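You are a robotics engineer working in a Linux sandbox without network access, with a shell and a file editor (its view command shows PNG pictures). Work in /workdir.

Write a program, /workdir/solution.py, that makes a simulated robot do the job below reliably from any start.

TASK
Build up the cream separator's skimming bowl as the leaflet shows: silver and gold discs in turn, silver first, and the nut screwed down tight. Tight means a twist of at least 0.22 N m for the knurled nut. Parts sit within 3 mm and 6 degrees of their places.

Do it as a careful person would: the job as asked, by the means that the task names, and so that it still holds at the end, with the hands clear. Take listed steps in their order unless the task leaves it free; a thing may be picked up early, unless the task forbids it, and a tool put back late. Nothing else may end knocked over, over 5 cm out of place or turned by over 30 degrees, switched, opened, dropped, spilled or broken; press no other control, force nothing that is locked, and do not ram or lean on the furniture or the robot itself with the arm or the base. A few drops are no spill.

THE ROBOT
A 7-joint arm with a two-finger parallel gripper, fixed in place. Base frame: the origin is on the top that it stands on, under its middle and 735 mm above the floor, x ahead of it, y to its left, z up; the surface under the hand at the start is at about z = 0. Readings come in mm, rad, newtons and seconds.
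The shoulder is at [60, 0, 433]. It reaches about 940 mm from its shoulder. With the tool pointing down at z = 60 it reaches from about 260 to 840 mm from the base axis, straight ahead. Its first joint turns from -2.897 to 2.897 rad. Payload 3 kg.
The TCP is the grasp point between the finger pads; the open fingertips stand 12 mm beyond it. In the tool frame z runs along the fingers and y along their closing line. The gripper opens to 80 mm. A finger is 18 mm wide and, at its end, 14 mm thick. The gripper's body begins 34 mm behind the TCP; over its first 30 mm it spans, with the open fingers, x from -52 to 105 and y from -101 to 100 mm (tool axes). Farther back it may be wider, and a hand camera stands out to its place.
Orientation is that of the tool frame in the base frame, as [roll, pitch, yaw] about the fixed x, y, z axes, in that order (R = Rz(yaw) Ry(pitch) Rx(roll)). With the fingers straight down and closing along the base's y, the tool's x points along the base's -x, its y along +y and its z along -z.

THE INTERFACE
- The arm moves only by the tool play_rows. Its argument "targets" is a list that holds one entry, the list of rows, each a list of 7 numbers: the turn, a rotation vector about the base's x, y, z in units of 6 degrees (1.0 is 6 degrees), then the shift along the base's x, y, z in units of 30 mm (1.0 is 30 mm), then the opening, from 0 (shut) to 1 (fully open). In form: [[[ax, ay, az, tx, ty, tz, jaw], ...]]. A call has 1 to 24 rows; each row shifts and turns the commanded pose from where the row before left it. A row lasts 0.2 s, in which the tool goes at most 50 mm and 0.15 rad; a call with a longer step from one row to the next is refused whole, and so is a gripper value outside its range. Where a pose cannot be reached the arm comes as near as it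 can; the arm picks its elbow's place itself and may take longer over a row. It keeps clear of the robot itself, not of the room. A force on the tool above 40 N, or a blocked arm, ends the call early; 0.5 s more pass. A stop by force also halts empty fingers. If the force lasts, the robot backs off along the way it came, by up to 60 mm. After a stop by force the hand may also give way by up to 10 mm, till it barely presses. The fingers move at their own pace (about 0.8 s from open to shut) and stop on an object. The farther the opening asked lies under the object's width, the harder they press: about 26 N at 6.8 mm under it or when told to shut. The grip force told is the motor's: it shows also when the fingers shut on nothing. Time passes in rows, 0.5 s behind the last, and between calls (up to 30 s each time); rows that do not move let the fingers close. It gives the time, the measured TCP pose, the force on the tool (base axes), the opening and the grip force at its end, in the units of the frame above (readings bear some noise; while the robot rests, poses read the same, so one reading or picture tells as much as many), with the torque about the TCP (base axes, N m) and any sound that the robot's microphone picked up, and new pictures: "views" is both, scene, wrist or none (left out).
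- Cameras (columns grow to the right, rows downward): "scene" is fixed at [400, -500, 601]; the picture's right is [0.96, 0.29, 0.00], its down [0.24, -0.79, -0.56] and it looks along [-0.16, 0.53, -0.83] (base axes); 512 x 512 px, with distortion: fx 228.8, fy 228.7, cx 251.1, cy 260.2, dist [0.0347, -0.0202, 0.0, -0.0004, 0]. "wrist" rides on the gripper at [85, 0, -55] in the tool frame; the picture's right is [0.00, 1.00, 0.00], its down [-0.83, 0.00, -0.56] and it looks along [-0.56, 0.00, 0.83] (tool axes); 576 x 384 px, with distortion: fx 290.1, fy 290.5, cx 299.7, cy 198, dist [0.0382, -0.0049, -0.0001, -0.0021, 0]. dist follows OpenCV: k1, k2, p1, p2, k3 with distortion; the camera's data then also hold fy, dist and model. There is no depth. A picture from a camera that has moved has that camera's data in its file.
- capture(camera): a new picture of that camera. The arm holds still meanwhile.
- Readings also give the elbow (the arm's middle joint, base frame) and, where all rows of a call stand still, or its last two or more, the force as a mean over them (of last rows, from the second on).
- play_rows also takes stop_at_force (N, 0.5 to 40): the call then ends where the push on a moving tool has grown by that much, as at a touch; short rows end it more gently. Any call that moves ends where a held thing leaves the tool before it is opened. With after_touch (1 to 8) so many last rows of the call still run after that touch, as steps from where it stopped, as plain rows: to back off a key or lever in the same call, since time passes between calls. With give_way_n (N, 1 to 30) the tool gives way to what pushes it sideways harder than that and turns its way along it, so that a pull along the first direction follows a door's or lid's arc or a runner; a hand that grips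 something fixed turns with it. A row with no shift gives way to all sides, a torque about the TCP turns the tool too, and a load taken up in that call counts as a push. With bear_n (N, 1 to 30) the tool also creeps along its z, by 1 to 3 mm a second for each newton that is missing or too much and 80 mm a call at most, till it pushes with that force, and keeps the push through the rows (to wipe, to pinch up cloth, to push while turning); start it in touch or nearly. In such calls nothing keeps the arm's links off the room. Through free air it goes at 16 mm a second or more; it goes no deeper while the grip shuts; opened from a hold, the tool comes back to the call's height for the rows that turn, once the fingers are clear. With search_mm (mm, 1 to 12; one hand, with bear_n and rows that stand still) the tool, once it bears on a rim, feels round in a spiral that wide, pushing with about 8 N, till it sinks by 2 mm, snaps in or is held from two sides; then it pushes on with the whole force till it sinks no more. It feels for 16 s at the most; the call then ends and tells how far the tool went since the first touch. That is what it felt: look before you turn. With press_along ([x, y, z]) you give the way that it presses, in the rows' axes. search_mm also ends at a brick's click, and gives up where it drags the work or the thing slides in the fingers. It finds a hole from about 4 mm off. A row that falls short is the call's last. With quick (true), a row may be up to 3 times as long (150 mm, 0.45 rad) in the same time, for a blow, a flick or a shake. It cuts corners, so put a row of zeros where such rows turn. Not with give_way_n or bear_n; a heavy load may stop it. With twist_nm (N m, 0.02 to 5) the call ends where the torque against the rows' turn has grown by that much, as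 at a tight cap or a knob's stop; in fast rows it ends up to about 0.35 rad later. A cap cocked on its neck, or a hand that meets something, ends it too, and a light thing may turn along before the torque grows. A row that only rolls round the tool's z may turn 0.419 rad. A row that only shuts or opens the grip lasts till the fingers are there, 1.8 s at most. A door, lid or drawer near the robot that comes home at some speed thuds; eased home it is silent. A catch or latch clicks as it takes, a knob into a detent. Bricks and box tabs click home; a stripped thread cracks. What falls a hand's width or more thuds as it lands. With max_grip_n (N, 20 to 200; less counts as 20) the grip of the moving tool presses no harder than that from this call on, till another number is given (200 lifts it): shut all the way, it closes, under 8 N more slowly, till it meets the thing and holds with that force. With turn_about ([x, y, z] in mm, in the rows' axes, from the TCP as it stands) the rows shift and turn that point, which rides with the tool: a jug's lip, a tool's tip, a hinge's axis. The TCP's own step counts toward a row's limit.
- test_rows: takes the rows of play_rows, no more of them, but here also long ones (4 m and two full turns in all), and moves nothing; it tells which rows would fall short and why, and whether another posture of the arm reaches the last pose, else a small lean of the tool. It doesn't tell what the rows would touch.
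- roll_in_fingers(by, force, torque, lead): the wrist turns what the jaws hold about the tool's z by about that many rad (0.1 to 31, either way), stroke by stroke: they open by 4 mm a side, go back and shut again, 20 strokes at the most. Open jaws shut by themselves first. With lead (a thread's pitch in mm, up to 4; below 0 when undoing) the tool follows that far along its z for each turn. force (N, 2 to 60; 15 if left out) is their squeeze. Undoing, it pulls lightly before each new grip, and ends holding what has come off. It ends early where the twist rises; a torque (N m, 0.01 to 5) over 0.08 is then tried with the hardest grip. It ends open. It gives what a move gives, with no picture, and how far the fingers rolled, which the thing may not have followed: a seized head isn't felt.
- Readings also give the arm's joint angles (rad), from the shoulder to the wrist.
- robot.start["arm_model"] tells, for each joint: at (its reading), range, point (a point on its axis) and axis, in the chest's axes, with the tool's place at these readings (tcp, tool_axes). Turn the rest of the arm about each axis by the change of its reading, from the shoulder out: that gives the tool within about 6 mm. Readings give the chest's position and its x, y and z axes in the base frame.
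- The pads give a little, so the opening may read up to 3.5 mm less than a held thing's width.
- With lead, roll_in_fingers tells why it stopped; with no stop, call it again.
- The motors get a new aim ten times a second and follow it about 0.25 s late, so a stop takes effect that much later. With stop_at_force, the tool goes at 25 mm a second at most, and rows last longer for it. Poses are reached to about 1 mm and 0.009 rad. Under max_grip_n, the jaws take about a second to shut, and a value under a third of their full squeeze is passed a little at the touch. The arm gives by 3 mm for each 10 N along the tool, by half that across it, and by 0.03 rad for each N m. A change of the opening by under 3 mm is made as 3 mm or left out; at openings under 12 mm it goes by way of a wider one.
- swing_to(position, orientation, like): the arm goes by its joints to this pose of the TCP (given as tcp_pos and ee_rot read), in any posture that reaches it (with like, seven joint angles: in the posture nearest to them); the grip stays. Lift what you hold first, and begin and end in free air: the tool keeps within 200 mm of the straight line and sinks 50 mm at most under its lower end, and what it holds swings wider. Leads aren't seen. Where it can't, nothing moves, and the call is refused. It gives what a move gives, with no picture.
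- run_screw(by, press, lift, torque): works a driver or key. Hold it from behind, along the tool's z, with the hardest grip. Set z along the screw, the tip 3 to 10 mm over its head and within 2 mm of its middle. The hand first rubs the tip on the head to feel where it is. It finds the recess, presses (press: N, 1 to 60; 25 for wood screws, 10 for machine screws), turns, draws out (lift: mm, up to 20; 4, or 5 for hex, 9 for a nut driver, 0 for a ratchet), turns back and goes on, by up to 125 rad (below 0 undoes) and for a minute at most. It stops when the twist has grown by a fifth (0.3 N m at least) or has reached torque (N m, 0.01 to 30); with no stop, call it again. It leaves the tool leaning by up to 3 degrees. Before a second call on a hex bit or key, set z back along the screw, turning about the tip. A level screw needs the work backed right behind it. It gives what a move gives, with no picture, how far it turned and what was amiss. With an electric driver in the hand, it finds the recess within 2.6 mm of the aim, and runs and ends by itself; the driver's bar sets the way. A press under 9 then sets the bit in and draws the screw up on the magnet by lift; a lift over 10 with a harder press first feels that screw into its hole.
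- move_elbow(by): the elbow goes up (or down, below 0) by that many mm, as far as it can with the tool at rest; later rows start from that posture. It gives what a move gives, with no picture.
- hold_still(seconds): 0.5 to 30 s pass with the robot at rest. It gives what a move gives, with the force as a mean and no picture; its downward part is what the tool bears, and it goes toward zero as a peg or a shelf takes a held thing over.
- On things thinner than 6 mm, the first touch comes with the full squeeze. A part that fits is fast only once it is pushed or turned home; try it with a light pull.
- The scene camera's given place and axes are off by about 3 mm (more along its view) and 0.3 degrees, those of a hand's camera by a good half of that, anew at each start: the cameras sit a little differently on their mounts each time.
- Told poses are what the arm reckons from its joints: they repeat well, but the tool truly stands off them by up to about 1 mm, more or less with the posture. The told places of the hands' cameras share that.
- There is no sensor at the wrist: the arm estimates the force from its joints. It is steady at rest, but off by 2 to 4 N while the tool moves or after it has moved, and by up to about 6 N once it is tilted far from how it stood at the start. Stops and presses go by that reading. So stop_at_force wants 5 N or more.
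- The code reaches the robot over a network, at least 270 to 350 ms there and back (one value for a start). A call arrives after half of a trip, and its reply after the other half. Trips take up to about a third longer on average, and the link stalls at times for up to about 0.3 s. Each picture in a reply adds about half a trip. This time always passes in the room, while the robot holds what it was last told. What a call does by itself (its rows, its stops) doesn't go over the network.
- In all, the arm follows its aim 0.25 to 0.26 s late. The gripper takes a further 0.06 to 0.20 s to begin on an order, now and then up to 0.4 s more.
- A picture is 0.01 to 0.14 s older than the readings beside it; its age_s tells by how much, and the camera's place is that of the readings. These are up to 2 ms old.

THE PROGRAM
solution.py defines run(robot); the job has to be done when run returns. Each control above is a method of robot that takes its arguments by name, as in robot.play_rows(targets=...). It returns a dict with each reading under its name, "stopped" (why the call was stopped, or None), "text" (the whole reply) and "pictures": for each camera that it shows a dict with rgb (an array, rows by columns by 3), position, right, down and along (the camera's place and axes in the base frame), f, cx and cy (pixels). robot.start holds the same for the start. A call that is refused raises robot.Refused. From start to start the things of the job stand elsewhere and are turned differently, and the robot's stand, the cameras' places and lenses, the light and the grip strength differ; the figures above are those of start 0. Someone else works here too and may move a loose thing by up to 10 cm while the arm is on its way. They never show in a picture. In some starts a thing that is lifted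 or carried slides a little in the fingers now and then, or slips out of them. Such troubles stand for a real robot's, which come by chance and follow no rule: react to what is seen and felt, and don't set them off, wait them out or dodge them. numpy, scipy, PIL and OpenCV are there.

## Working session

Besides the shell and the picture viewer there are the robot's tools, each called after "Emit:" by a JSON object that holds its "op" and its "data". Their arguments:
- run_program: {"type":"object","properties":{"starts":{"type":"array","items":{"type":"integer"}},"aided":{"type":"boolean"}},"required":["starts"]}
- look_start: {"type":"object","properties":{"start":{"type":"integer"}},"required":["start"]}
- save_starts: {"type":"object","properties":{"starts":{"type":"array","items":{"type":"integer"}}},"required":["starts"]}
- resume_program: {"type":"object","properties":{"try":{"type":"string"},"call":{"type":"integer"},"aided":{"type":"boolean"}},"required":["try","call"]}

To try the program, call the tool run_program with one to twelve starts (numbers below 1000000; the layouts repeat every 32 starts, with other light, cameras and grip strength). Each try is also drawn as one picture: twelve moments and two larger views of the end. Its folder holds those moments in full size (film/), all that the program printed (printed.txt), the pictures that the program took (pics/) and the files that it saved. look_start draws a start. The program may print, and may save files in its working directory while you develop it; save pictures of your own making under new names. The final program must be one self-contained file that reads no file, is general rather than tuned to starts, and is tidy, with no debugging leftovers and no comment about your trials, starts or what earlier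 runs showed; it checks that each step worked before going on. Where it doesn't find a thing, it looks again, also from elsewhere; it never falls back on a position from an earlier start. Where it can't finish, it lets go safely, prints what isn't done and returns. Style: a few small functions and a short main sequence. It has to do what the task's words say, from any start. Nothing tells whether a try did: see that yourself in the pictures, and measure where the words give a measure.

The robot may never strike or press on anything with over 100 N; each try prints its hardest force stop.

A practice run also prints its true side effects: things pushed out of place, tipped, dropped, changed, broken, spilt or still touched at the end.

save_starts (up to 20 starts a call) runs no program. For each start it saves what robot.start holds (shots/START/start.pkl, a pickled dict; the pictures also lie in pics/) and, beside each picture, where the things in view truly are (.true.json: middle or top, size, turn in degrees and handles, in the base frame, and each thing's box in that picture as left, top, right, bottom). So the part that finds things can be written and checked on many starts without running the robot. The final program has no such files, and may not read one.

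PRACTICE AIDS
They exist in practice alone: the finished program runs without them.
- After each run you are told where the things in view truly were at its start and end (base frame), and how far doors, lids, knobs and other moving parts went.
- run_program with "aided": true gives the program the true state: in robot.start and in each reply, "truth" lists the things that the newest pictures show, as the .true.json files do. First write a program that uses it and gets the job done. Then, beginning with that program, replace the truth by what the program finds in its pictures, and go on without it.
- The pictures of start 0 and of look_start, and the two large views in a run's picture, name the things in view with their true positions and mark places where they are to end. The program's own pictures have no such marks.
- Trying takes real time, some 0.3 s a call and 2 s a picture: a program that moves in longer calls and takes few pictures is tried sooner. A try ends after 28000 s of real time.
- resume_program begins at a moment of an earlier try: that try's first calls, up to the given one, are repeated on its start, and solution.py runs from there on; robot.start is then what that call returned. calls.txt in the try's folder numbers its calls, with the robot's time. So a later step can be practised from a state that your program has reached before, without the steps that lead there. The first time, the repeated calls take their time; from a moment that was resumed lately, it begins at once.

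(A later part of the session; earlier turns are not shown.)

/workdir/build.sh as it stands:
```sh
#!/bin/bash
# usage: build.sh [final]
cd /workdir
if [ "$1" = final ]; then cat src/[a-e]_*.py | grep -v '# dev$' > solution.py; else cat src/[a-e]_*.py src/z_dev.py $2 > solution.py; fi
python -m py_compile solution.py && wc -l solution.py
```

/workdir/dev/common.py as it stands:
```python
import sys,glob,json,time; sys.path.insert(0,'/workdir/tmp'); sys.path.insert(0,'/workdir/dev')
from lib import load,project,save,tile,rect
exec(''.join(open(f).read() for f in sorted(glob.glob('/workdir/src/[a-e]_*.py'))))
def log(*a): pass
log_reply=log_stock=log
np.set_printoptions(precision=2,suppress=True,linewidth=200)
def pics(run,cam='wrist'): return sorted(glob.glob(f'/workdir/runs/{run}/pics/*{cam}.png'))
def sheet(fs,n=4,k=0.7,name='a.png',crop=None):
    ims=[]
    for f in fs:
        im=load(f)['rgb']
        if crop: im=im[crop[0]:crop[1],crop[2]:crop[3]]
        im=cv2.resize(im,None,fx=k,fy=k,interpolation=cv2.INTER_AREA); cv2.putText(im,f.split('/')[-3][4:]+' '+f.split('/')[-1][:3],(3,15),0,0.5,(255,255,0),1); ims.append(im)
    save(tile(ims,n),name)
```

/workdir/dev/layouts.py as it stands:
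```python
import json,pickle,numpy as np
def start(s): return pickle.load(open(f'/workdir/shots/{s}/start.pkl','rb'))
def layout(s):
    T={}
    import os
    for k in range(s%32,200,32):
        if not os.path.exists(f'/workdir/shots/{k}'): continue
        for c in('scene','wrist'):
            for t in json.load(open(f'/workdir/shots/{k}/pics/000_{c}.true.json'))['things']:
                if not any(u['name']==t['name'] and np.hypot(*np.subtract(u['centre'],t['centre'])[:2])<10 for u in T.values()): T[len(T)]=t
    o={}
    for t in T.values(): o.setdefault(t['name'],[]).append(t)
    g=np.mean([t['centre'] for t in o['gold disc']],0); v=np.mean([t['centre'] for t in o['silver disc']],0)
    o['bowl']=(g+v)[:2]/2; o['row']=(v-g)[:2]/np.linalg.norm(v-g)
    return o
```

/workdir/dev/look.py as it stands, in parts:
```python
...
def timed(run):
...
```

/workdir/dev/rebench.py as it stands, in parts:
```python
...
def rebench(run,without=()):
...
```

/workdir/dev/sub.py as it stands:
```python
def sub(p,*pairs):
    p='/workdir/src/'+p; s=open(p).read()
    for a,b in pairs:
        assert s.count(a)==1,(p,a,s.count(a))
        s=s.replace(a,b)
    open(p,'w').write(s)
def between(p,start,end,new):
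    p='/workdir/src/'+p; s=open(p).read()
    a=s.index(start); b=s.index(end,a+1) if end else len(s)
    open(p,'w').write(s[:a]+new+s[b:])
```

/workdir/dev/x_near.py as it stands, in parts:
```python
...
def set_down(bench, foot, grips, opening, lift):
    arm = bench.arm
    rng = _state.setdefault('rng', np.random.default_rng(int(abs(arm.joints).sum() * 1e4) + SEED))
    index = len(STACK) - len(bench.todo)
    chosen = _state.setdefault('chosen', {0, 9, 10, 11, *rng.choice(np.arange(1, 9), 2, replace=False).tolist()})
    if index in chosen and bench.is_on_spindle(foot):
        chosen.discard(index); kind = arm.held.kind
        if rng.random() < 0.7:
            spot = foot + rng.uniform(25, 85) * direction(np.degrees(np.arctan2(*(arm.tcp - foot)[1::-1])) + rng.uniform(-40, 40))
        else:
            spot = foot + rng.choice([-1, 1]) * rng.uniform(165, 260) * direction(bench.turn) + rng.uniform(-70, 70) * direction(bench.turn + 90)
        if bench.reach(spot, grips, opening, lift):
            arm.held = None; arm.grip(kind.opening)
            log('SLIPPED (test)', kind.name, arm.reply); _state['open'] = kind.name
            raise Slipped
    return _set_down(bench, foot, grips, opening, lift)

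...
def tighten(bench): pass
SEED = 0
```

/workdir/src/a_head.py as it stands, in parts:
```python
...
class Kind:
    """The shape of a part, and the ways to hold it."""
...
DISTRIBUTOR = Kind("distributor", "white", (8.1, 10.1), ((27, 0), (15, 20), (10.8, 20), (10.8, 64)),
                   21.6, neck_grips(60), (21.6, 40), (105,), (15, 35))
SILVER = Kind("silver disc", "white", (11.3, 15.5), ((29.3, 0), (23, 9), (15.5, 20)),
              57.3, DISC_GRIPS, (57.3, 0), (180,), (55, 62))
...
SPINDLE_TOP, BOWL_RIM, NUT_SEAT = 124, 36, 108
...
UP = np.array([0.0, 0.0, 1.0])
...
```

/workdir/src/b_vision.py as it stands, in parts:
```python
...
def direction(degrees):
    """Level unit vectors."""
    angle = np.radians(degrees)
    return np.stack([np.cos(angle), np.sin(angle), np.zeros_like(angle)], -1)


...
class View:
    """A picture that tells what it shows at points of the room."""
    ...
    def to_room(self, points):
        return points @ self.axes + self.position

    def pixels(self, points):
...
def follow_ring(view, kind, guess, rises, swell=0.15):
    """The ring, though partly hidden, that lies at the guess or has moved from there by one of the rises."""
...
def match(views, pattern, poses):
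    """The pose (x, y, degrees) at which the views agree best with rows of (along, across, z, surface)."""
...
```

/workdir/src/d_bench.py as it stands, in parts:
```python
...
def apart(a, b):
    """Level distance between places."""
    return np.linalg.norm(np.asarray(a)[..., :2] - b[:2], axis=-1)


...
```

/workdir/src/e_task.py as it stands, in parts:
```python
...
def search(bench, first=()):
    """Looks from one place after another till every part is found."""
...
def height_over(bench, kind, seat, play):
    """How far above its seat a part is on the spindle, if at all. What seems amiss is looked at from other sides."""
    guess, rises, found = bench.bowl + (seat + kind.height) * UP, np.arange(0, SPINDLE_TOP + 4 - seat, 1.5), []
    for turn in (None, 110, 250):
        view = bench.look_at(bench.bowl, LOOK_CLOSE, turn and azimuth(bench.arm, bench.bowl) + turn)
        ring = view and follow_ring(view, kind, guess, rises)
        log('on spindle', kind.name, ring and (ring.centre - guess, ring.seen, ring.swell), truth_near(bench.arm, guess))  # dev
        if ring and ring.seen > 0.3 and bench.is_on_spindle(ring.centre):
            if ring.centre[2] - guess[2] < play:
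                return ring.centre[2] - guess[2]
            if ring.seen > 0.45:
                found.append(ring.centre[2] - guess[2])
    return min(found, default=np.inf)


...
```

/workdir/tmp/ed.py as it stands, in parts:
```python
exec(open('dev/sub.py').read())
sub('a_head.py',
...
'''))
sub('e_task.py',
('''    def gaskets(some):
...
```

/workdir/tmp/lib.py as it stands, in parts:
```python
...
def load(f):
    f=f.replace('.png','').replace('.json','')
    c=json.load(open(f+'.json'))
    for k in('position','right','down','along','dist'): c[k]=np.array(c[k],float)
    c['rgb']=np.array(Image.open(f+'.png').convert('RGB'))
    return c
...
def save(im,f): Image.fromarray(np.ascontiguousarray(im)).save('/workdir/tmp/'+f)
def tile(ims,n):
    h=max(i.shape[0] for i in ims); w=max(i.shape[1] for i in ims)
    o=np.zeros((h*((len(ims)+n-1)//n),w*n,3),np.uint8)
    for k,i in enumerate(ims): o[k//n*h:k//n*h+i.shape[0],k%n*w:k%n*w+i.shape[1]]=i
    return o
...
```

```bash
cd /workdir; sed -n 60,80p runs/042_start200/log.txt | cut -c1-220; grep -h "on spindle distributor" runs/03[1-9]*/log.txt runs/04*/log.txt | cut -c1-150 | sort -k9 | head -80
```

```text
79 . at [144.0, 498.4, 60.7] F[-0.4, -0.8, 1.7] w21.8   [1.39 0.67 0.01 2.27 -0.03 0.2 -0.54]
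79 grasp 21.80 ([0.56 0.85 0.0] 0.99 0.12) (milk distributor (143.00 499.00 32.00) 0 (0.00 64.00))
81 . at [143.6, 498.0, 155.8] F[0.2, -1.6, -2.1] w21.8   [1.37 0.41 0.03 2.36 -0.03 0.37 -0.54]
81 plan [299.32 382.47 32.0] (0 0 60) h 352.50 gap 6.26 spare 0.47 n 20
84 . at [299.3, 382.5, 204.0] F[-1.3, 0.2, -0.6] w21.8   [0.96 0.17 0.04 2.56 -0.01 0.41 -1.98]
86 . at [299.4, 382.4, 203.7] F[-1.5, 0.1, 0.6] w36.7   [0.96 0.17 0.04 2.56 -0.01 0.41 -1.99]
86 SLIPPED (test) distributor at [299.4, 382.4, 203.7] F[-1.5, 0.1, 0.6] w36.7  
87 . at [299.3, 382.4, 203.7] F[-1.4, 0.1, 0.6] w36.7   [0.96 0.17 0.04 2.56 -0.01 0.41 -1.99]
87 LANDED (((33.00 393.00 18.00) 105 (-26.00 61.00)))
87 plan [331.42 379.51 0.0] (0 0 170) h 345.00 gap 46.88 spare 0.54 n 86
89 . at [331.5, 379.6, 170.5] F[0.6, -0.7, 0.0] w36.7   [0.94 0.3 0.01 2.5 -0.0 0.35 -1.93]
90 . at [331.2, 379.5, 170.6] F[0.6, -0.7, 0.0] w36.7   [0.94 0.3 0.01 2.5 -0.01 0.35 -1.93]
90 on spindle distributor ([0.39 -0.41 0.0] 0.30 -0.21) (bowl bottom (330.00 380.00 66.00) 0 (8.00 124.00))
90 RESULT ok distributor
90 plan [331.42 379.51 49.0] (45 5 5) h 300.00 gap 18.64 spare 0.92 n 35
90 plan [331.42 379.51 50.0] (37.50 8 4) h 352.50 gap 18.41 spare 0.60 n 39
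90 plan [331.42 379.51 47.0] (37.50 9 7) h 352.50 gap 18.41 spare 0.59 n 38
90 plan [331.42 379.51 49.0] (30 14 5) h 345.00 gap 17.52 spare 0.60 n 42
90 plan [331.42 379.51 40.0] (45 5 14) h 0.00 gap 18.64 spare 0.56 n 35
90 plan [331.42 379.51 40.5] (52.50 4 13.50) h 300.00 gap 18.85 spare 0.87 n 21
90 plan [286.4 585.25 26.0] (45 5 5) h 15.00 gap 10.64 spare 0.78 n 66
108 on spindle distributor ([0.85 -0.67 1.5] 0.49 -0.00) (milk distributor (281.00 430.00 64.00) 0 (32.00 96.00))
110 on spindle distributor ([0.0 -0.68 1.5] 0.44 -0.03) (milk distributor (280.00 330.00 64.00) 0 (32.00 96.00))
100 on spindle distributor ([0.8 -0.51 1.5] 0.43 -0.03) (milk distributor (331.00 430.00 64.00) 0 (32.00 96.00))
145 on spindle distributor ([-0.19 -0.68 0.0] 0.33 -0.06) (milk distributor (280.00 380.00 64.00) 0 (32.00 96.00))
267 on spindle distributor ([0.69 0.69 0.0] 0.46 -0.06) (milk distributor (331.00 430.00 64.00) 0 (32.00 96.00))
112 on spindle distributor ([0.41 0.68 0.0] 0.43 -0.13) (milk distributor (280.00 480.00 64.00) 0 (32.00 96.00))
107 on spindle distributor ([-0.56 0.08 6.0] 0.24 -0.16) (milk distributor (502.00 36.00 64.00) 0 (32.00 96.00))
102 on spindle distributor ([0.46 -0.12 0.0] 0.38 -0.17) (milk distributor (453.00 283.00 64.00) 0 (32.00 96.00))
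90 on spindle distributor ([0.39 -0.41 0.0] 0.30 -0.21) (bowl bottom (330.00 380.00 66.00) 0 (8.00 124.00))
108 on spindle distributor ([0.75 0.01 0.0] 0.48 0.00) (milk distributor (468.00 0.00 64.00) 0 (32.00 96.00))
103 on spindle distributor ([0.04 -0.9 0.0] 0.36 0.02) (milk distributor (609.00 142.00 64.00) 0 (32.00 96.00))
101 on spindle distributor ([0.12 -0.15 0.0] 0.56 0.03) (milk distributor (330.00 481.00 64.00) 0 (32.00 96.00))
105 on spindle distributor ([0.51 -0.31 0.0] 0.50 0.04) (milk distributor (503.00 106.00 64.00) 0 (32.00 96.00))
105 on spindle distributor ([0.0 -0.24 1.5] 0.48 0.06) (milk distributor (280.00 381.00 64.00) 0 (32.00 96.00))
101 on spindle distributor ([0.17 0.24 0.0] 0.45 0.06) (milk distributor (330.00 230.00 64.00) 0 (32.00 96.00))
246 on spindle distributor ([0.71 0.57 0.0] 0.44 0.06) (milk distributor (330.00 430.00 64.00) 0 (32.00 96.00))
126 on spindle distributor ([0.45 -0.09 1.5] 0.49 0.07) (milk distributor (230.00 480.00 64.00) 0 (32.00 96.00))
105 on spindle distributor ([0.07 0.24 0.0] 0.51 0.07) (milk distributor (230.00 481.00 64.00) 0 (32.00 96.00))
102 on spindle distributor ([0.22 0.24 0.0] 0.44 0.07) (milk distributor (280.00 380.00 64.00) 0 (32.00 96.00))
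148 on spindle distributor ([-0.81 0.37 0.0] 0.57 0.07) (milk distributor (536.00 283.00 64.00) 0 (32.00 96.00))
215 on spindle distributor ([0.67 0.25 0.0] 0.45 0.09) (milk distributor (330.00 480.00 64.00) 0 (32.00 96.00))
109 on spindle distributor ([0.35 -0.2 0.0] 0.33 0.10) (milk distributor (396.00 424.00 64.00) 0 (32.00 96.00))
110 on spindle distributor ([-0.62 0.51 0.0] 0.55 0.11) (milk distributor (230.00 481.00 64.00) 0 (32.00 96.00))
100 on spindle distributor ([-0.09 0.11 1.5] 0.48 0.12) (milk distributor (330.00 130.00 64.00) 0 (32.00 96.00))
102 on spindle distributor ([0.56 -0.94 0.0] 0.41 0.12) (milk distributor (331.00 480.00 64.00) 0 (32.00 96.00))
104 on spindle distributor ([0.02 -0.82 1.5] 0.36 0.13) (milk distributor (330.00 430.00 64.00) 0 (32.00 96.00))
110 on spindle distributor ([0.35 -0.24 1.5] 0.56 0.14) (milk distributor (281.00 380.00 64.00) 0 (32.00 96.00))
128 on spindle distributor ([0.01 0.26 1.5] 0.47 0.15) (milk distributor (330.00 431.00 64.00) 0 (32.00 96.00))
112 on spindle distributor ([0.52 0.13 0.0] 0.49 0.15) (milk distributor (453.00 282.00 64.00) 0 (32.00 96.00))
105 on spindle distributor ([0.04 -0.67 0.0] 0.29 0.16) (milk distributor (230.00 481.00 64.00) 0 (32.00 96.00))
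106 on spindle distributor ([-0.13 -0.23 0.0] 0.42 0.16) (milk distributor (537.00 283.00 64.00) 0 (32.00 96.00))
103 on spindle distributor ([0.74 -0.01 0.0] 0.53 0.16) (milk distributor (538.00 142.00 64.00) 0 (32.00 96.00))
100 on spindle distributor ([-0.15 -0.82 1.5] 0.50 0.17) (milk distributor (230.00 480.00 64.00) 0 (32.00 96.00))
115 on spindle distributor ([-0.7 0.2 0.0] 0.55 0.17) (milk distributor (330.00 230.00 64.00) 0 (32.00 96.00))
108 on spindle distributor ([-0.4 -0.02 1.5] 0.45 0.17) (milk distributor (380.00 -230.00 64.00) 0 (32.00 96.00))
240 on spindle distributor ([0.45 0.05 3.0] 0.23 0.19) (milk distributor (330.00 430.00 64.00) 0 (32.00 96.00))
104 on spindle distributor ([0.18 -0.39 0.0] 0.46 0.19) (milk distributor (330.00 479.00 64.00) 0 (32.00 96.00))
108 on spindle distributor ([0.81 0.1 0.0] 0.49 0.19) (milk distributor (331.00 480.00 64.00) 0 (32.00 96.00))
101 on spindle distributor ([0.0 0.27 0.0] 0.43 0.20) (milk distributor (230.00 430.00 64.00) 0 (32.00 96.00))
106 on spindle distributor ([0.27 0.12 0.0] 0.39 0.21) (milk distributor (330.00 330.00 64.00) 0 (32.00 96.00))
112 on spindle distributor ([0.03 0.63 1.5] 0.57 0.21) (milk distributor (502.00 36.00 64.00) 0 (32.00 96.00))
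124 on spindle distributor ([-0.51 -0.19 0.0] 0.53 0.22) (milk distributor (330.00 329.00 64.00) 0 (32.00 96.00))
103 on spindle distributor ([0.6 -2.08 0.0] 0.33 0.23) (milk distributor (330.00 379.00 64.00) 0 (32.00 96.00))
108 on spindle distributor ([-0.08 -0.6 0.0] 0.49 0.24) (milk distributor (280.00 329.00 64.00) 0 (32.00 96.00))
114 on spindle distributor ([0.29 0.02 0.0] 0.49 0.24) (milk distributor (467.00 0.00 64.00) 0 (32.00 96.00))
104 on spindle distributor ([-0.31 -0.31 1.5] 0.34 0.25) (milk distributor (330.00 481.00 64.00) 0 (32.00 96.00))
123 on spindle distributor ([-0.57 -0.39 1.5] 0.42 0.29) (milk distributor (330.00 429.00 64.00) 0 (32.00 96.00))
107 on spindle distributor ([-0.06 0.02 0.0] 0.47 0.30) (milk distributor (280.00 430.00 64.00) 0 (32.00 96.00))
110 on spindle distributor ([-0.48 -0.25 4.5] 0.24 0.39) (milk distributor (330.00 230.00 64.00) 0 (32.00 96.00))
102 on spindle distributor ([0.08 -0.88 0.0] 0.32 0.48) (milk distributor (230.00 481.00 64.00) 0 (32.00 96.00))
```

```bash
cd /workdir/dev; cat > t_first.py <<'EOF'
exec(open('/workdir/dev/rebench.py').read())
import re,os
SH=Kind("sh","white",(10.8,15),((27,0),(15,20)))
ims=[]
for d in sorted(glob.glob('/workdir/runs/03[46]_*')+glob.glob('/workdir/runs/042_*')):
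    run=os.path.basename(d); b=rebench(run); ME=b.arm.mount_error; L=open(d+'/log.txt').read()
    td=[int(t) for t in re.findall(r'(\d+) on spindle distributor',L)]; ts=[int(t) for t in re.findall(r'(\d+) on spindle silver',L)]
    T=timed(run)
    def over(t0,t1): return [View(p,ME) for t,f,p in T if t0<=t<=t1 and apart(p['position'],b.bowl)<100 and 200<p['position'][2]<235 and abs(p['along'][2]+.83)<.02]
    try: tc=int(re.search(r'(\d+) calibrated',L)[1])
    except: continue
    if not td or not ts: continue
    e,a,s=over(0,tc),over(td[-1]-1,td[-1]+1),over(ts[0]-1,ts[0]+1)
    def f(v,kind,seat,r=True):
        g=b.bowl+(seat+kind.height)*UP; x=follow_ring(v,kind,g,np.arange(0,SPINDLE_TOP+4-seat,1.5) if r else [0])
        return f'{x.seen:.2f}/{x.swell:+.2f}/{x.centre[2]-g[2]:.0f}' if x else '-'
    print(run[4:],'D:neg',[f(v,DISTRIBUTOR,32) for v in e],'pos',[f(v,DISTRIBUTOR,32) for v in a[-1:]],'| SH:neg',[f(v,SH,32,0) for v in e],'pos',[f(v,SH,32,0) for v in a[-1:]],'| S:neg',[f(v,SILVER,35) for v in a[-1:]],'pos',[f(v,SILVER,35) for v in s[-1:]])
    if e and a and s and len(ims)<12:
        for v in (e[0],a[-1],s[-1]):
            u,w=v.pixels(b.bowl+65*UP); ims.append(cv2.warpAffine(v.picture['rgb'],np.array([[2,0,150-u*2],[0,2,150-w*2]],float),(300,300)))
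save(tile(ims,6),'a.png')
EOF
python t_first.py | tr -d "'"
```

```text
start33 D:neg [0.25/+0.45/2, 0.25/+0.20/0] pos [] | SH:neg [-, -] pos [] | S:neg [] pos [0.42/+0.24/0]
start48 D:neg [0.23/+0.28/2, 0.29/+0.27/0] pos [] | SH:neg [-, -] pos [] | S:neg [] pos [0.43/+0.15/0]
start49 D:neg [-, 0.21/-0.22/10] pos [] | SH:neg [-, -] pos [] | S:neg [] pos [0.39/+0.25/2]
start5 D:neg [0.24/+0.25/0, 0.22/+0.07/0] pos [] | SH:neg [-, -] pos [] | S:neg [] pos [0.42/+0.09/2]
start50 D:neg [0.21/+0.07/15, 0.22/-0.04/72] pos [] | SH:neg [-, -] pos [] | S:neg [] pos [0.35/+0.14/2]
start51 D:neg [0.22/-0.01/2, 0.21/-0.31/12] pos [] | SH:neg [-, -] pos [] | S:neg [] pos [0.57/+0.32/0]
start52 D:neg [0.25/-0.32/14, 0.23/-0.29/14] pos [] | SH:neg [-, -] pos [] | S:neg [] pos [0.53/+0.22/2]
start53 D:neg [0.22/+0.28/2, 0.25/-0.16/0] pos [] | SH:neg [-, -] pos [] | S:neg [] pos [0.49/+0.29/0]
start55 D:neg [0.22/-0.30/12, 0.21/+0.13/0] pos [] | SH:neg [-, -] pos [] | S:neg [] pos [0.51/+0.27/2]
start56 D:neg [0.24/+0.09/0, 0.24/-0.25/0] pos [] | SH:neg [-, -] pos [] | S:neg [] pos [0.54/+0.35/0]
start60 D:neg [0.22/+0.00/0, 0.24/-0.24/0] pos [] | SH:neg [-, -] pos [] | S:neg [] pos [0.54/+0.36/2]
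start61 D:neg [0.23/+0.02/2, 0.22/-0.22/0] pos [] | SH:neg [-, -] pos [] | S:neg [] pos [0.53/+0.15/2]
start64 D:neg [0.22/+0.51/2, 0.22/+0.32/0] pos [] | SH:neg [-, -] pos [] | S:neg [] pos [0.33/+0.14/2]
start66 D:neg [0.33/-0.26/0, 0.23/-0.10/8] pos [] | SH:neg [-, -] pos [] | S:neg [] pos [0.58/+0.28/2]
start67 D:neg [0.21/+0.21/0, -] pos [] | SH:neg [-, -] pos [] | S:neg [] pos [0.46/+0.32/2]
start68 D:neg [-, 0.22/+0.08/0] pos [] | SH:neg [-, -] pos [] | S:neg [] pos [0.44/+0.38/2]
start71 D:neg [0.21/+0.49/3, 0.21/-0.82/10] pos [] | SH:neg [-, -] pos [] | S:neg [] pos [0.40/+0.27/3]
start72 D:neg [0.25/-0.27/0, 0.27/+0.28/6] pos [] | SH:neg [-, -] pos [] | S:neg [] pos [0.50/+0.35/2]
start73 D:neg [0.23/-0.49/12, 0.21/-0.31/8] pos [] | SH:neg [-, -] pos [] | S:neg [] pos [0.49/+0.39/2]
start79 D:neg [0.24/-0.14/0, 0.25/+0.30/0] pos [] | SH:neg [-, -] pos [] | S:neg [] pos []
start89 D:neg [0.23/-0.08/0, 0.22/-0.47/10] pos [] | SH:neg [-, -] pos [] | S:neg [] pos []
start90 D:neg [0.21/+0.10/4, 0.24/-0.17/0] pos [] | SH:neg [-, -] pos [] | S:neg [] pos [0.56/+0.13/0]
start94 D:neg [0.21/-0.41/15, 0.22/+0.31/0] pos [] | SH:neg [-, -] pos [] | S:neg [] pos [0.49/+0.25/0]
start95 D:neg [0.23/-0.01/0, 0.26/-0.02/0] pos [] | SH:neg [-, -] pos [] | S:neg [] pos []
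start200 D:neg [0.22/+0.32/3, 0.23/-0.09/0] pos [0.29/-0.25/0] | SH:neg [-, -] pos [-] | S:neg [-] pos [0.64/+0.05/0]
start202 D:neg [0.25/+0.26/0, 0.25/-0.22/12] pos [] | SH:neg [-, -] pos [] | S:neg [] pos []
start203 D:neg [0.21/-0.08/0, 0.23/+0.02/0] pos [] | SH:neg [-, -] pos [] | S:neg [] pos [0.41/+0.19/0]
start205 D:neg [0.23/+0.23/0, 0.26/-0.15/12] pos [] | SH:neg [-, -] pos [] | S:neg [] pos [0.58/+0.16/0]
start206 D:neg [0.22/+0.23/2, 0.23/-0.16/6] pos [] | SH:neg [-, -] pos [] | S:neg [] pos [0.50/+0.18/0]
start207 D:neg [0.24/-0.06/0, 0.23/+0.23/0] pos [] | SH:neg [-, -] pos [] | S:neg [] pos []
```

```bash
cd /workdir/dev; python - <<'EOF'
s=open('t_first.py').read()
a=s.index("    e,a,s=over"); b=s.index("    def f(")
s=s[:a]+"""    C=[v for v in (View(load(f),ME) for f in pics(run)[:40]) if apart(v.to_room(np.array([0,0,0.])),b.bowl)<100 and abs(v.picture['along'][2]+.83)<.02 and apart(v.picture['position']-85*(-0.83*v.picture['down']-0.56*v.picture['along']),b.bowl)<25]
    e=[v for v in C if abs(v.picture['position'][2]-220)<2][:2]; C=[v for v in C if abs(v.picture['position'][2]-225)<2]
    if len(C)<=len(td) or run.startswith('042'): continue
    a,s=C[:1],C[len(td):][:1]
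"""+s[b:]
open('t_first.py','w').write(s)
EOF
python t_first.py | tr -d "'"
```

```text
start33 D:neg [0.25/+0.45/2, 0.25/+0.20/0] pos [0.43/-0.12/0] | SH:neg [-, -] pos [0.24/+0.12/0] | S:neg [0.21/-0.12/4] pos [0.42/+0.24/0]
start48 D:neg [0.23/+0.28/2, 0.29/+0.27/0] pos [0.56/+0.15/2] | SH:neg [-, -] pos [0.32/+0.21/0] | S:neg [0.21/+0.27/8] pos [0.43/+0.15/0]
start49 D:neg [-, 0.21/-0.22/10] pos [0.48/+0.20/0] | SH:neg [-, -] pos [0.26/+0.24/0] | S:neg [0.21/-0.04/0] pos [0.39/+0.25/2]
start5 D:neg [0.24/+0.25/0, 0.22/+0.07/0] pos [0.48/-0.00/0] | SH:neg [-, -] pos [-] | S:neg [0.26/-0.10/12] pos [0.42/+0.09/2]
start50 D:neg [0.21/+0.07/15, 0.22/-0.04/72] pos [0.43/-0.01/2] | SH:neg [-, -] pos [-] | S:neg [0.26/-0.38/0] pos [0.35/+0.14/2]
start51 D:neg [0.22/-0.01/2, 0.21/-0.31/12] pos [0.35/+0.17/0] | SH:neg [-, -] pos [0.33/+0.32/0] | S:neg [0.21/+0.12/2] pos [0.57/+0.32/0]
start52 D:neg [0.25/-0.32/14, 0.23/-0.29/14] pos [0.44/+0.05/0] | SH:neg [-, -] pos [-] | S:neg [0.23/+0.19/10] pos [0.53/+0.22/2]
start53 D:neg [0.22/+0.28/2, 0.25/-0.16/0] pos [0.31/+0.33/2] | SH:neg [-, -] pos [0.35/+0.14/0] | S:neg [0.27/+0.23/0] pos [0.49/+0.29/0]
start55 D:neg [0.22/-0.30/12, 0.21/+0.13/0] pos [0.48/+0.06/2] | SH:neg [-, -] pos [-] | S:neg [0.26/-0.15/0] pos [0.51/+0.27/2]
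start56 D:neg [0.24/+0.09/0, 0.24/-0.25/0] pos [0.50/+0.04/0] | SH:neg [-, -] pos [0.21/+0.40/0] | S:neg [0.26/-0.07/0] pos [0.54/+0.35/0]
start60 D:neg [0.22/+0.00/0, 0.24/-0.24/0] pos [0.47/+0.15/2] | SH:neg [-, -] pos [0.26/+0.14/0] | S:neg [0.22/+0.26/6] pos [0.54/+0.36/2]
start61 D:neg [0.23/+0.02/2, 0.22/-0.22/0] pos [0.47/+0.29/0] | SH:neg [-, -] pos [-] | S:neg [0.22/+0.22/12] pos [0.53/+0.15/2]
start64 D:neg [0.22/+0.51/2, 0.22/+0.32/0] pos [0.45/+0.20/2] | SH:neg [-, -] pos [-] | S:neg [0.23/+0.02/14] pos [0.33/+0.14/2]
start66 D:neg [0.33/-0.26/0, 0.23/-0.10/8] pos [0.36/+0.16/2] | SH:neg [-, -] pos [0.21/+0.40/0] | S:neg [0.21/+0.21/4] pos [0.58/+0.28/2]
start67 D:neg [0.21/+0.21/0, -] pos [0.24/+0.39/4] | SH:neg [-, -] pos [0.23/+0.03/0] | S:neg [0.22/+0.14/12] pos [0.46/+0.32/2]
start68 D:neg [-, 0.22/+0.08/0] pos [0.51/+0.25/0] | SH:neg [-, -] pos [-] | S:neg [0.22/-0.03/0] pos [0.44/+0.38/2]
start71 D:neg [0.21/+0.49/3, 0.21/-0.82/10] pos [0.41/+0.18/0] | SH:neg [-, -] pos [-] | S:neg [0.21/-0.01/6] pos [0.40/+0.27/3]
start72 D:neg [0.25/-0.27/0, 0.27/+0.28/6] pos [0.22/+0.36/8] | SH:neg [-, -] pos [-] | S:neg [0.26/-0.05/9] pos [0.50/+0.35/2]
start73 D:neg [0.23/-0.49/12, 0.21/-0.31/8] pos [0.25/-0.14/6] | SH:neg [-, -] pos [-] | S:neg [0.25/+0.12/12] pos [0.49/+0.39/2]
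start79 D:neg [0.24/-0.14/0, 0.25/+0.30/0] pos [0.49/+0.15/0] | SH:neg [-, -] pos [0.25/-0.05/0] | S:neg [0.23/+0.00/2] pos [0.49/+0.13/0]
start89 D:neg [0.23/-0.08/0, 0.22/-0.47/10] pos [0.46/+0.19/0] | SH:neg [-, -] pos [0.23/+0.41/0] | S:neg [0.27/+0.07/10] pos [0.46/+0.13/0]
start90 D:neg [0.21/+0.10/4, 0.24/-0.17/0] pos [0.57/+0.07/0] | SH:neg [-, -] pos [0.30/+0.30/0] | S:neg [0.22/+0.30/2] pos [0.56/+0.13/0]
start94 D:neg [0.21/-0.41/15, 0.22/+0.31/0] pos [0.52/+0.14/0] | SH:neg [-, -] pos [0.33/+0.24/0] | S:neg [0.21/+0.26/9] pos [0.49/+0.25/0]
start95 D:neg [0.23/-0.01/0, 0.26/-0.02/0] pos [0.38/+0.00/0] | SH:neg [-, -] pos [0.34/+0.17/0] | S:neg [0.24/+0.41/2] pos [0.46/+0.23/0]
```

```bash
cd /workdir; python - <<'EOF'
import glob,re,collections,numpy as np
D=collections.defaultdict(list)
for f in glob.glob('runs/03[346]_*/log.txt')+glob.glob('runs/042*/log.txt'):
    for l in open(f):
        m=re.match(r'\d+ on spindle (.*?) (\(\[.*?\] (\S+) |None)',l)
        if m: D[m[1]].append(float(m[3] or 0))
for k,v in D.items(): print(k,len(v),np.sort(v)[:14],np.median(v))
EOF
```

```text
distributor 47 [0.23 0.24 0.24 0.29 0.3  0.32 0.33 0.33 0.33 0.34 0.36 0.36 0.38 0.39] 0.45
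silver disc 165 [0.35 0.35 0.36 0.36 0.36 0.36 0.36 0.38 0.39 0.4  0.41 0.42 0.42 0.42] 0.52
gold disc 172 [0.   0.   0.   0.   0.   0.   0.34 0.35 0.35 0.35 0.36 0.38 0.39 0.39] 0.505
top disc 42 [0.   0.   0.   0.31 0.32 0.33 0.33 0.33 0.33 0.33 0.34 0.35 0.36 0.36] 0.39
hood 39 [0.71 0.72 0.73 0.76 0.77 0.8  0.81 0.81 0.81 0.81 0.81 0.82 0.82 0.82] 0.83
nut 75 [0.   0.   0.   0.78 0.78 0.78 0.78 0.78 0.78 0.79 0.79 0.79 0.79 0.79] 0.84
```

```bash
cd /workdir; grep -n -B6 -A10 "ring.seen > 0.3 and" src/e_task.py | cut -c1-150; python - <<'EOF'
exec(open('dev/sub.py').read())
sub('e_task.py',("""    for turn in (None, 110, 250):
""","""    share = 0.36 if kind.colour == "white" else 0.3     # the spindle itself looks a little like a white ring
    for turn in (None, 110, 250):
"""),("if ring and ring.seen > 0.3 and bench","if ring and ring.seen > share and bench"))
s=open('dev/x_near.py').read()
s=s.replace("if rng.random() < 0.7:","if rng.random() < NEAR:").replace("SEED = 0","SEED, NEAR = 1, 0.25")
s=s.replace("rng.uniform(165, 260) * direction(bench.turn) + rng.uniform(-70, 70)","rng.uniform(175, 300) * direction(bench.turn) + rng.uniform(-65, 65)")
s=s.replace("spot = foot + rng.choice([-1, 1]) * ","spot = foot + (np.sign((arm.tcp - foot) @ direction(bench.turn))) * ")
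s=s.replace("{0, 9, 10, 11, *rng.choice(np.arange(1, 9), 2, replace=False).tolist()}","{*rng.choice([0, 9, 10, 11], 2, replace=False).tolist(), *rng.choice(np.arange(1, 9), 3, replace=False).tolist()}")
open('dev/x_board.py','w').write(s)
EOF
./build.sh dev dev/x_board.py
```

```text
231-    """How far above its seat a part is on the spindle, if at all. What seems amiss is looked at from other sides."""
232-    guess, rises, found = bench.bowl + (seat + kind.height) * UP, np.arange(0, SPINDLE_TOP + 4 - seat, 1.5), []
233-    for turn in (None, 110, 250):
234-        view = bench.look_at(bench.bowl, LOOK_CLOSE, turn and azimuth(bench.arm, bench.bowl) + turn)
235-        ring = view and follow_ring(view, kind, guess, rises)
236-        log('on spindle', kind.name, ring and (ring.centre - guess, ring.seen, ring.swell), truth_near(bench.arm, guess))  # dev
237:        if ring and ring.seen > 0.3 and bench.is_on_spindle(ring.centre):
238-            if ring.centre[2] - guess[2] < play:
239-                return ring.centre[2] - guess[2]
240-            if ring.seen > 0.45:
241-                found.append(ring.centre[2] - guess[2])
242-    return min(found, default=np.inf)
243-
244-
245-# ---------------------------------------------------------------- a part that has fallen over
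246-
247-@dataclass
1178 solution.py
```

Emit:
{"op": "run_program", "data": {"starts": [208,209,210,211,212,213,214,215,216,217], "aided": true}}

```text
start 208: the program ran to its end; ended at 1139 s after 404 calls; force stops 0; side effects: none; picture: runs/043_start208/film.png
truly, at the start (base frame, mm): milk distributor middle [392.0, 376.0, 32.0], turned 112.0 degrees; silver disc middle [235.0, 675.0, 36.0], turned -90.0 degrees; silver disc middle [325.0, 675.0, 36.0], turned -90.0 degrees; silver disc middle [235.0, 585.0, 36.0], turned -90.0 degrees; silver disc middle [325.0, 585.0, 36.0], turned -90.0 degrees; gold disc middle [235.0, 175.0, 36.0], turned -90.0 degrees; gold disc middle [325.0, 175.0, 36.0], turned -90.0 degrees; gold disc middle [235.0, 85.0, 36.0], turned -90.0 degrees; gold disc middle [325.0, 85.0, 36.0], turned -90.0 degrees; top disc middle [67.0, 516.0, 16.0], turned 92.0 degrees; bowl hood middle [137.0, 422.0, 38.0], turned -109.0 degrees; knurled nut middle [232.0, 284.0, 9.0], turned -34.0 degrees; bowl bottom middle [280.0, 380.0, 66.0], turned -90.0 degrees
truly, at the end (base frame, mm): milk distributor middle [280.0, 380.0, 64.0], turned 126.0 degrees; silver disc middle [280.0, 380.0, 61.0], turned -75.0 degrees; silver disc middle [71.0, 307.0, 10.0], turned -125.0 degrees; gold disc middle [237.0, 88.0, 40.0], turned -69.0 degrees; gold disc middle [400.0, 451.0, 10.0], turned 81.0 degrees; top disc middle [67.0, 516.0, 16.0], turned 92.0 degrees; bowl hood middle [137.0, 422.0, 38.0], turned -109.0 degrees; knurled nut middle [232.0, 284.0, 9.0], turned -34.0 degrees; washing soda tin middle [620.0, -220.0, 65.0], turned -90.0 degrees
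Stopped: a gold disc is not to be found, or cannot be stood up. Not done: gold disc, silver disc, gold disc, top disc, hood, nut, tightening
end t 1138.8

start 209: the program ran to its end; ended at 883 s after 406 calls; force stops 1, the hardest at 40 N; side effects: none; picture: runs/043_start209/film.png
truly, at the start (base frame, mm): milk distributor middle [444.0, 442.0, 32.0], turned 175.0 degrees; silver disc middle [285.0, 775.0, 36.0], turned -90.0 degrees; silver disc middle [375.0, 775.0, 36.0], turned -90.0 degrees; silver disc middle [285.0, 685.0, 36.0], turned -90.0 degrees; silver disc middle [375.0, 685.0, 36.0], turned -90.0 degrees; gold disc middle [285.0, 275.0, 36.0], turned -90.0 degrees; gold disc middle [375.0, 275.0, 36.0], turned -90.0 degrees; gold disc middle [285.0, 185.0, 36.0], turned -90.0 degrees; gold disc middle [375.0, 185.0, 36.0], turned -90.0 degrees; top disc middle [161.0, 470.0, 16.0], turned 94.0 degrees; bowl hood middle [160.0, 639.0, 38.0], turned -130.0 degrees; knurled nut middle [456.0, 351.0, 9.0], turned 109.0 degrees; bowl bottom middle [330.0, 480.0, 66.0], turned -90.0 degrees
truly, at the end (base frame, mm): bowl hood middle [330.0, 480.0, 70.0], turned -150.0 degrees; knurled nut middle [330.0, 480.0, 127.0], turned -127.0 degrees; bowl bottom middle [330.0, 480.0, 66.0], turned -90.0 degrees; skimming bowl leaflet middle [661.0, 539.0, 133.0], turned -89.0 degrees
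The bowl is built up and its nut is tight.
end t 882.9

start 210: the program ran to its end; ended at 1021 s after 448 calls; force stops 0; side effects: none; picture: runs/043_start210/film.png
truly, at the start (base frame, mm): milk distributor middle [405.0, 228.0, 32.0], turned 5.0 degrees; silver disc middle [235.0, 625.0, 36.0], turned -90.0 degrees; silver disc middle [325.0, 625.0, 36.0], turned -90.0 degrees; silver disc middle [235.0, 535.0, 36.0], turned -90.0 degrees; silver disc middle [325.0, 535.0, 36.0], turned -90.0 degrees; gold disc middle [235.0, 125.0, 36.0], turned -90.0 degrees; gold disc middle [325.0, 125.0, 36.0], turned -90.0 degrees; gold disc middle [235.0, 35.0, 36.0], turned -90.0 degrees; gold disc middle [325.0, 35.0, 36.0], turned -90.0 degrees; top disc middle [77.0, 383.0, 16.0], turned 133.0 degrees; bowl hood middle [433.0, 556.0, 38.0], turned -176.0 degrees; knurled nut middle [334.0, 454.0, 9.0], turned -90.0 degrees; skimming bowl leaflet middle [580.0, 281.0, 133.0], turned -87.0 degrees; bowl bottom middle [280.0, 330.0, 66.0], turned -90.0 degrees
truly, at the end (base frame, mm): milk distributor middle [279.0, 329.0, 64.0], turned 31.0 degrees; silver disc middle [279.0, 329.0, 45.0], turned -121.0 degrees; silver disc middle [279.0, 329.0, 52.0], turned -110.0 degrees; silver disc middle [279.0, 330.0, 60.0], turned -159.0 degrees; silver disc middle [279.0, 329.0, 68.0], turned 4.0 degrees; gold disc middle [279.0, 330.0, 56.0], turned -68.0 degrees; gold disc middle [279.0, 329.0, 49.0], turned -53.0 degrees; gold disc middle [279.0, 329.0, 64.0], turned -73.0 degrees; gold disc middle [407.0, 285.0, 10.0], turned -66.0 degrees; top disc middle [66.0, 385.0, 16.0], turned 131.0 degrees; bowl hood middle [433.0, 556.0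, 38.0], turned -176.0 degrees; knurled nut middle [334.0, 454.0, 9.0], turned -90.0 degrees; skimming bowl leaflet middle [580.0, 281.0, 133.0], turned -87.0 degrees; bowl bottom middle [280.0, 330.0, 66.0], turned -90.0 degrees
Stopped: the gold disc could not be brought to its seat. Not done: gold disc, top disc, hood, nut, tightening
end t 1020.9

start 211: the program ran to its end; ended at 737 s after 197 calls; force stops 0; side effects: none; picture: runs/043_start211/film.png
truly, at the start (base frame, mm): milk distributor middle [302.0, 585.0, 32.0], turned -22.0 degrees; silver disc middle [573.0, 665.0, 36.0], turned -135.0 degrees; silver disc middle [636.0, 601.0, 36.0], turned -135.0 degrees; silver disc middle [509.0, 601.0, 36.0], turned -135.0 degrees; silver disc middle [573.0, 538.0, 36.0], turned -135.0 degrees; gold disc middle [219.0, 311.0, 36.0], turned -135.0 degrees; gold disc middle [283.0, 248.0, 36.0], turned -135.0 degrees; gold disc middle [156.0, 248.0, 36.0], turned -135.0 degrees; gold disc middle [219.0, 184.0, 36.0], turned -135.0 degrees; top disc middle [190.0, 486.0, 16.0], turned -170.0 degrees; bowl hood middle [690.0, 431.0, 38.0], turned 82.0 degrees; knurled nut middle [232.0, 407.0, 9.0], turned 6.0 degrees
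truly, at the end (base frame, mm): milk distributor middle [521.0, 919.0, 32.0], turned -22.0 degrees; silver disc middle [573.0, 665.0, 36.0], turned -135.0 degrees; silver disc middle [636.0, 601.0, 36.0], turned -135.0 degrees; silver disc middle [509.0, 600.0, 36.0], turned -136.0 degrees; silver disc middle [573.0, 538.0, 36.0], turned -135.0 degrees; bowl hood middle [690.0, 431.0, 38.0], turned 82.0 degrees
Stopped: the distributor could not be brought to its seat. Not done: distributor, silver disc, gold disc, silver disc, gold disc, silver disc, gold disc, silver disc, gold disc, top disc, hood, nut, tightening
end t 737.0

start 212: the program ran to its end; ended at 1414 s after 558 calls; force stops 0; side effects: none; picture: runs/043_start212/film.png
truly, at the start (base frame, mm): milk distributor middle [149.0, 399.0, 32.0], turned -101.0 degrees; silver disc middle [235.0, 725.0, 36.0], turned -90.0 degrees; silver disc middle [325.0, 725.0, 36.0], turned -90.0 degrees; silver disc middle [235.0, 635.0, 36.0], turned -90.0 degrees; silver disc middle [325.0, 635.0, 36.0], turned -90.0 degrees; gold disc middle [235.0, 225.0, 36.0], turned -90.0 degrees; gold disc middle [325.0, 225.0, 36.0], turned -90.0 degrees; gold disc middle [235.0, 135.0, 36.0], turned -90.0 degrees; gold disc middle [325.0, 135.0, 36.0], turned -90.0 degrees; top disc middle [389.0, 310.0, 16.0], turned 118.0 degrees; bowl hood middle [484.0, 715.0, 38.0], turned 89.0 degrees; skimming bowl leaflet middle [597.0, 398.0, 133.0], turned -92.0 degrees
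truly, at the end (base frame, mm): bowl hood middle [280.0, 430.0, 70.0], turned -30.0 degrees; knurled nut middle [280.0, 430.0, 127.0], turned -136.0 degrees; bowl bottom middle [280.0, 430.0, 66.0], turned -90.0 degrees; skimming bowl leaflet middle [597.0, 398.0, 133.0], turned -92.0 degrees
The bowl is built up and its nut is tight.
end t 1414.1

start 213: the program ran to its end; ended at 939 s after 412 calls; force stops 0; side effects: none; picture: runs/043_start213/film.png
truly, at the start (base frame, mm): milk distributor middle [439.0, 392.0, 32.0], turned 109.0 degrees; silver disc middle [285.0, 775.0, 36.0], turned -90.0 degrees; silver disc middle [375.0, 775.0, 36.0], turned -90.0 degrees; silver disc middle [285.0, 685.0, 36.0], turned -90.0 degrees; silver disc middle [375.0, 685.0, 36.0], turned -90.0 degrees; gold disc middle [285.0, 275.0, 36.0], turned -90.0 degrees; gold disc middle [375.0, 275.0, 36.0], turned -90.0 degrees; gold disc middle [285.0, 185.0, 36.0], turned -90.0 degrees; gold disc middle [375.0, 185.0, 36.0], turned -90.0 degrees; top disc middle [220.0, 390.0, 16.0], turned -100.0 degrees; bowl hood middle [47.0, 591.0, 38.0], turned 59.0 degrees; knurled nut middle [382.0, 591.0, 9.0], turned -59.0 degrees; skimming bowl leaflet middle [618.0, 533.0, 133.0], turned -98.0 degrees; bowl bottom middle [330.0, 480.0, 66.0], turned -90.0 degrees
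truly, at the end (base frame, mm): bowl hood middle [330.0, 480.0, 70.0], turned 29.0 degrees; knurled nut middle [330.0, 480.0, 127.0], turned -58.0 degrees; bowl bottom middle [330.0, 480.0, 66.0], turned -90.0 degrees; skimming bowl leaflet middle [618.0, 533.0, 133.0], turned -98.0 degrees
The bowl is built up and its nut is tight.
end t 939.2

start 214: the program ran to its end; ended at 875 s after 387 calls; force stops 1, the hardest at 40 N; side effects: none; picture: runs/043_start214/film.png
truly, at the start (base frame, mm): milk distributor middle [82.0, 714.0, 32.0], turned 2.0 degrees; silver disc middle [185.0, 725.0, 36.0], turned -90.0 degrees; silver disc middle [275.0, 725.0, 36.0], turned -90.0 degrees; silver disc middle [185.0, 635.0, 36.0], turned -90.0 degrees; silver disc middle [275.0, 635.0, 36.0], turned -90.0 degrees; gold disc middle [185.0, 225.0, 36.0], turned -90.0 degrees; gold disc middle [275.0, 225.0, 36.0], turned -90.0 degrees; gold disc middle [185.0, 135.0, 36.0], turned -90.0 degrees; gold disc middle [275.0, 135.0, 36.0], turned -90.0 degrees; top disc middle [440.0, 159.0, 16.0], turned -67.0 degrees; bowl hood middle [344.0, 357.0, 38.0], turned 132.0 degrees; knurled nut middle [151.0, 292.0, 9.0], turned -85.0 degrees; bowl bottom middle [230.0, 430.0, 66.0], turned -90.0 degrees
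truly, at the end (base frame, mm): bowl hood middle [229.0, 431.0, 70.0], turned 147.0 degrees; knurled nut middle [230.0, 430.0, 127.0], turned -58.0 degrees; bowl bottom middle [230.0, 430.0, 66.0], turned -90.0 degrees; skimming bowl leaflet middle [543.0, 487.0, 133.0], turned -96.0 degrees
The bowl is built up and its nut is tight.
end t 875.1

start 215: the program ran to its end; ended at 926 s after 285 calls; force stops 0; side effects: none; picture: runs/043_start215/film.png
truly, at the start (base frame, mm): milk distributor middle [158.0, 413.0, 32.0], turned 0.0 degrees; silver disc middle [235.0, 675.0, 36.0], turned -90.0 degrees; silver disc middle [325.0, 675.0, 36.0], turned -90.0 degrees; silver disc middle [235.0, 585.0, 36.0], turned -90.0 degrees; silver disc middle [325.0, 585.0, 36.0], turned -90.0 degrees; gold disc middle [235.0, 175.0, 36.0], turned -90.0 degrees; gold disc middle [325.0, 175.0, 36.0], turned -90.0 degrees; gold disc middle [235.0, 85.0, 36.0], turned -90.0 degrees; gold disc middle [325.0, 85.0, 36.0], turned -90.0 degrees; top disc middle [271.0, 502.0, 16.0], turned -16.0 degrees; bowl hood middle [403.0, 470.0, 38.0], turned -30.0 degrees; knurled nut middle [82.0, 342.0, 9.0], turned -137.0 degrees; bowl bottom middle [280.0, 380.0, 66.0], turned -90.0 degrees
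truly, at the end (base frame, mm): milk distributor middle [280.0, 380.0, 64.0], turned -16.0 degrees; silver disc middle [280.0, 380.0, 45.0], turned -120.0 degrees; silver disc middle [325.0, 675.0, 36.0], turned -90.0 degrees; silver disc middle [86.0, 475.0, 10.0], turned -21.0 degrees; silver disc middle [325.0, 585.0, 36.0], turned -90.0 degrees; gold disc middle [234.0, 176.0, 36.0], turned -89.0 degrees; gold disc middle [138.0, 169.0, 10.0], turned -16.0 degrees; gold disc middle [235.0, 85.0, 36.0], turned -90.0 degrees; gold disc middle [325.0, 85.0, 36.0], turned -90.0 degrees; top disc middle [258.0, 520.0, 16.0], turned -18.0 degrees; bowl hood middle [403.0, 470.0, 38.0], turned -30.0 degrees; knurled nut middle [82.0, 342.0, 9.0], turned -137.0 degrees; bowl bottom middle [280.0, 380.0, 66.0], turned -90.0 degrees
Stopped: a gold disc is not to be found, or cannot be stood up. Not done: gold disc, silver disc, gold disc, silver disc, gold disc, silver disc, gold disc, top disc, hood, nut, tightening
end t 926.2

start 216: the program ran to its end; ended at 882 s after 270 calls; force stops 0; side effects: none; picture: runs/043_start216/film.png
truly, at the start (base frame, mm): milk distributor middle [342.0, 221.0, 32.0], turned -146.0 degrees; silver disc middle [679.0, 347.0, 36.0], turned -135.0 degrees; silver disc middle [742.0, 283.0, 36.0], turned -135.0 degrees; silver disc middle [615.0, 283.0, 36.0], turned -135.0 degrees; silver disc middle [679.0, 219.0, 36.0], turned -135.0 degrees; gold disc middle [325.0, -7.0, 36.0], turned -135.0 degrees; gold disc middle [389.0, -71.0, 36.0], turned -135.0 degrees; gold disc middle [262.0, -71.0, 36.0], turned -135.0 degrees; gold disc middle [325.0, -134.0, 36.0], turned -135.0 degrees; top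 disc middle [561.0, 21.0, 16.0], turned 39.0 degrees; bowl hood middle [658.0, 81.0, 38.0], turned -145.0 degrees; knurled nut middle [470.0, -39.0, 9.0], turned -21.0 degrees; skimming bowl leaflet middle [701.0, -145.0, 133.0], turned -137.0 degrees; bowl bottom middle [502.0, 106.0, 66.0], turned -135.0 degrees; washing soda tin middle [318.0, -559.0, 65.0], turned -135.0 degrees
truly, at the end (base frame, mm): milk distributor middle [502.0, 106.0, 64.0], turned -169.0 degrees; silver disc middle [742.0, 283.0, 36.0], turned -135.0 degrees; silver disc middle [617.0, 283.0, 40.0], turned -120.0 degrees; gold disc middle [502.0, 105.0, 57.0], turned -90.0 degrees; gold disc middle [262.0, -71.0, 36.0], turned -135.0 degrees; gold disc middle [325.0, -134.0, 36.0], turned -135.0 degrees; top disc middle [561.0, 21.0, 16.0], turned 39.0 degrees; bowl hood middle [658.0, 81.0, 38.0], turned -145.0 degrees; knurled nut middle [470.0, -39.0, 9.0], turned -21.0 degrees; washing soda tin middle [318.0, -559.0, 65.0], turned -135.0 degrees
Stopped: a silver disc is not to be found, or cannot be stood up. Not done: silver disc, gold disc, silver disc, gold disc, top disc, hood, nut, tightening
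end t 882.3

start 217: the program ran to its end; ended at 2653 s after 657 calls; force stops 0; side effects: none; picture: runs/043_start217/film.png
truly, at the start (base frame, mm): milk distributor middle [187.0, 680.0, 32.0], turned -145.0 degrees; silver disc middle [285.0, 775.0, 36.0], turned -90.0 degrees; silver disc middle [375.0, 775.0, 36.0], turned -90.0 degrees; silver disc middle [285.0, 685.0, 36.0], turned -90.0 degrees; silver disc middle [375.0, 685.0, 36.0], turned -90.0 degrees; gold disc middle [285.0, 275.0, 36.0], turned -90.0 degrees; gold disc middle [375.0, 275.0, 36.0], turned -90.0 degrees; gold disc middle [285.0, 185.0, 36.0], turned -90.0 degrees; gold disc middle [375.0, 185.0, 36.0], turned -90.0 degrees; top disc middle [174.0, 463.0, 16.0], turned -161.0 degrees; bowl hood middle [479.0, 515.0, 38.0], turned 32.0 degrees; knurled nut middle [491.0, 393.0, 9.0], turned -134.0 degrees
truly, at the end (base frame, mm): milk distributor middle [370.0, 737.0, 30.0], turned 47.0 degrees; silver disc middle [285.0, 775.0, 36.0], turned -90.0 degrees; silver disc middle [374.0, 777.0, 36.0], turned -35.0 degrees; silver disc middle [284.0, 683.0, 40.0], turned -178.0 degrees; silver disc middle [374.0, 684.0, 36.0], turned -146.0 degrees; gold disc middle [285.0, 275.0, 36.0], turned -90.0 degrees; gold disc middle [375.0, 275.0, 36.0], turned -90.0 degrees; gold disc middle [285.0, 185.0, 36.0], turned -90.0 degrees; gold disc middle [375.0, 185.0, 36.0], turned -90.0 degrees; top disc middle [174.0, 463.0, 16.0], turned -161.0 degrees; bowl hood middle [479.0, 515.0, 38.0], turned 32.0 degrees; knurled nut middle [491.0, 393.0, 9.0], turned -134.0 degrees; washing soda tin middle [670.0, -120.0, 65.0], turned -90.0 degrees
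Stopped: a distributor is not to be found, or cannot be stood up. Not done: distributor, silver disc, gold disc, silver disc, gold disc, silver disc, gold disc, silver disc, gold disc, top disc, hood, nut, tightening
end t 2652.7
```

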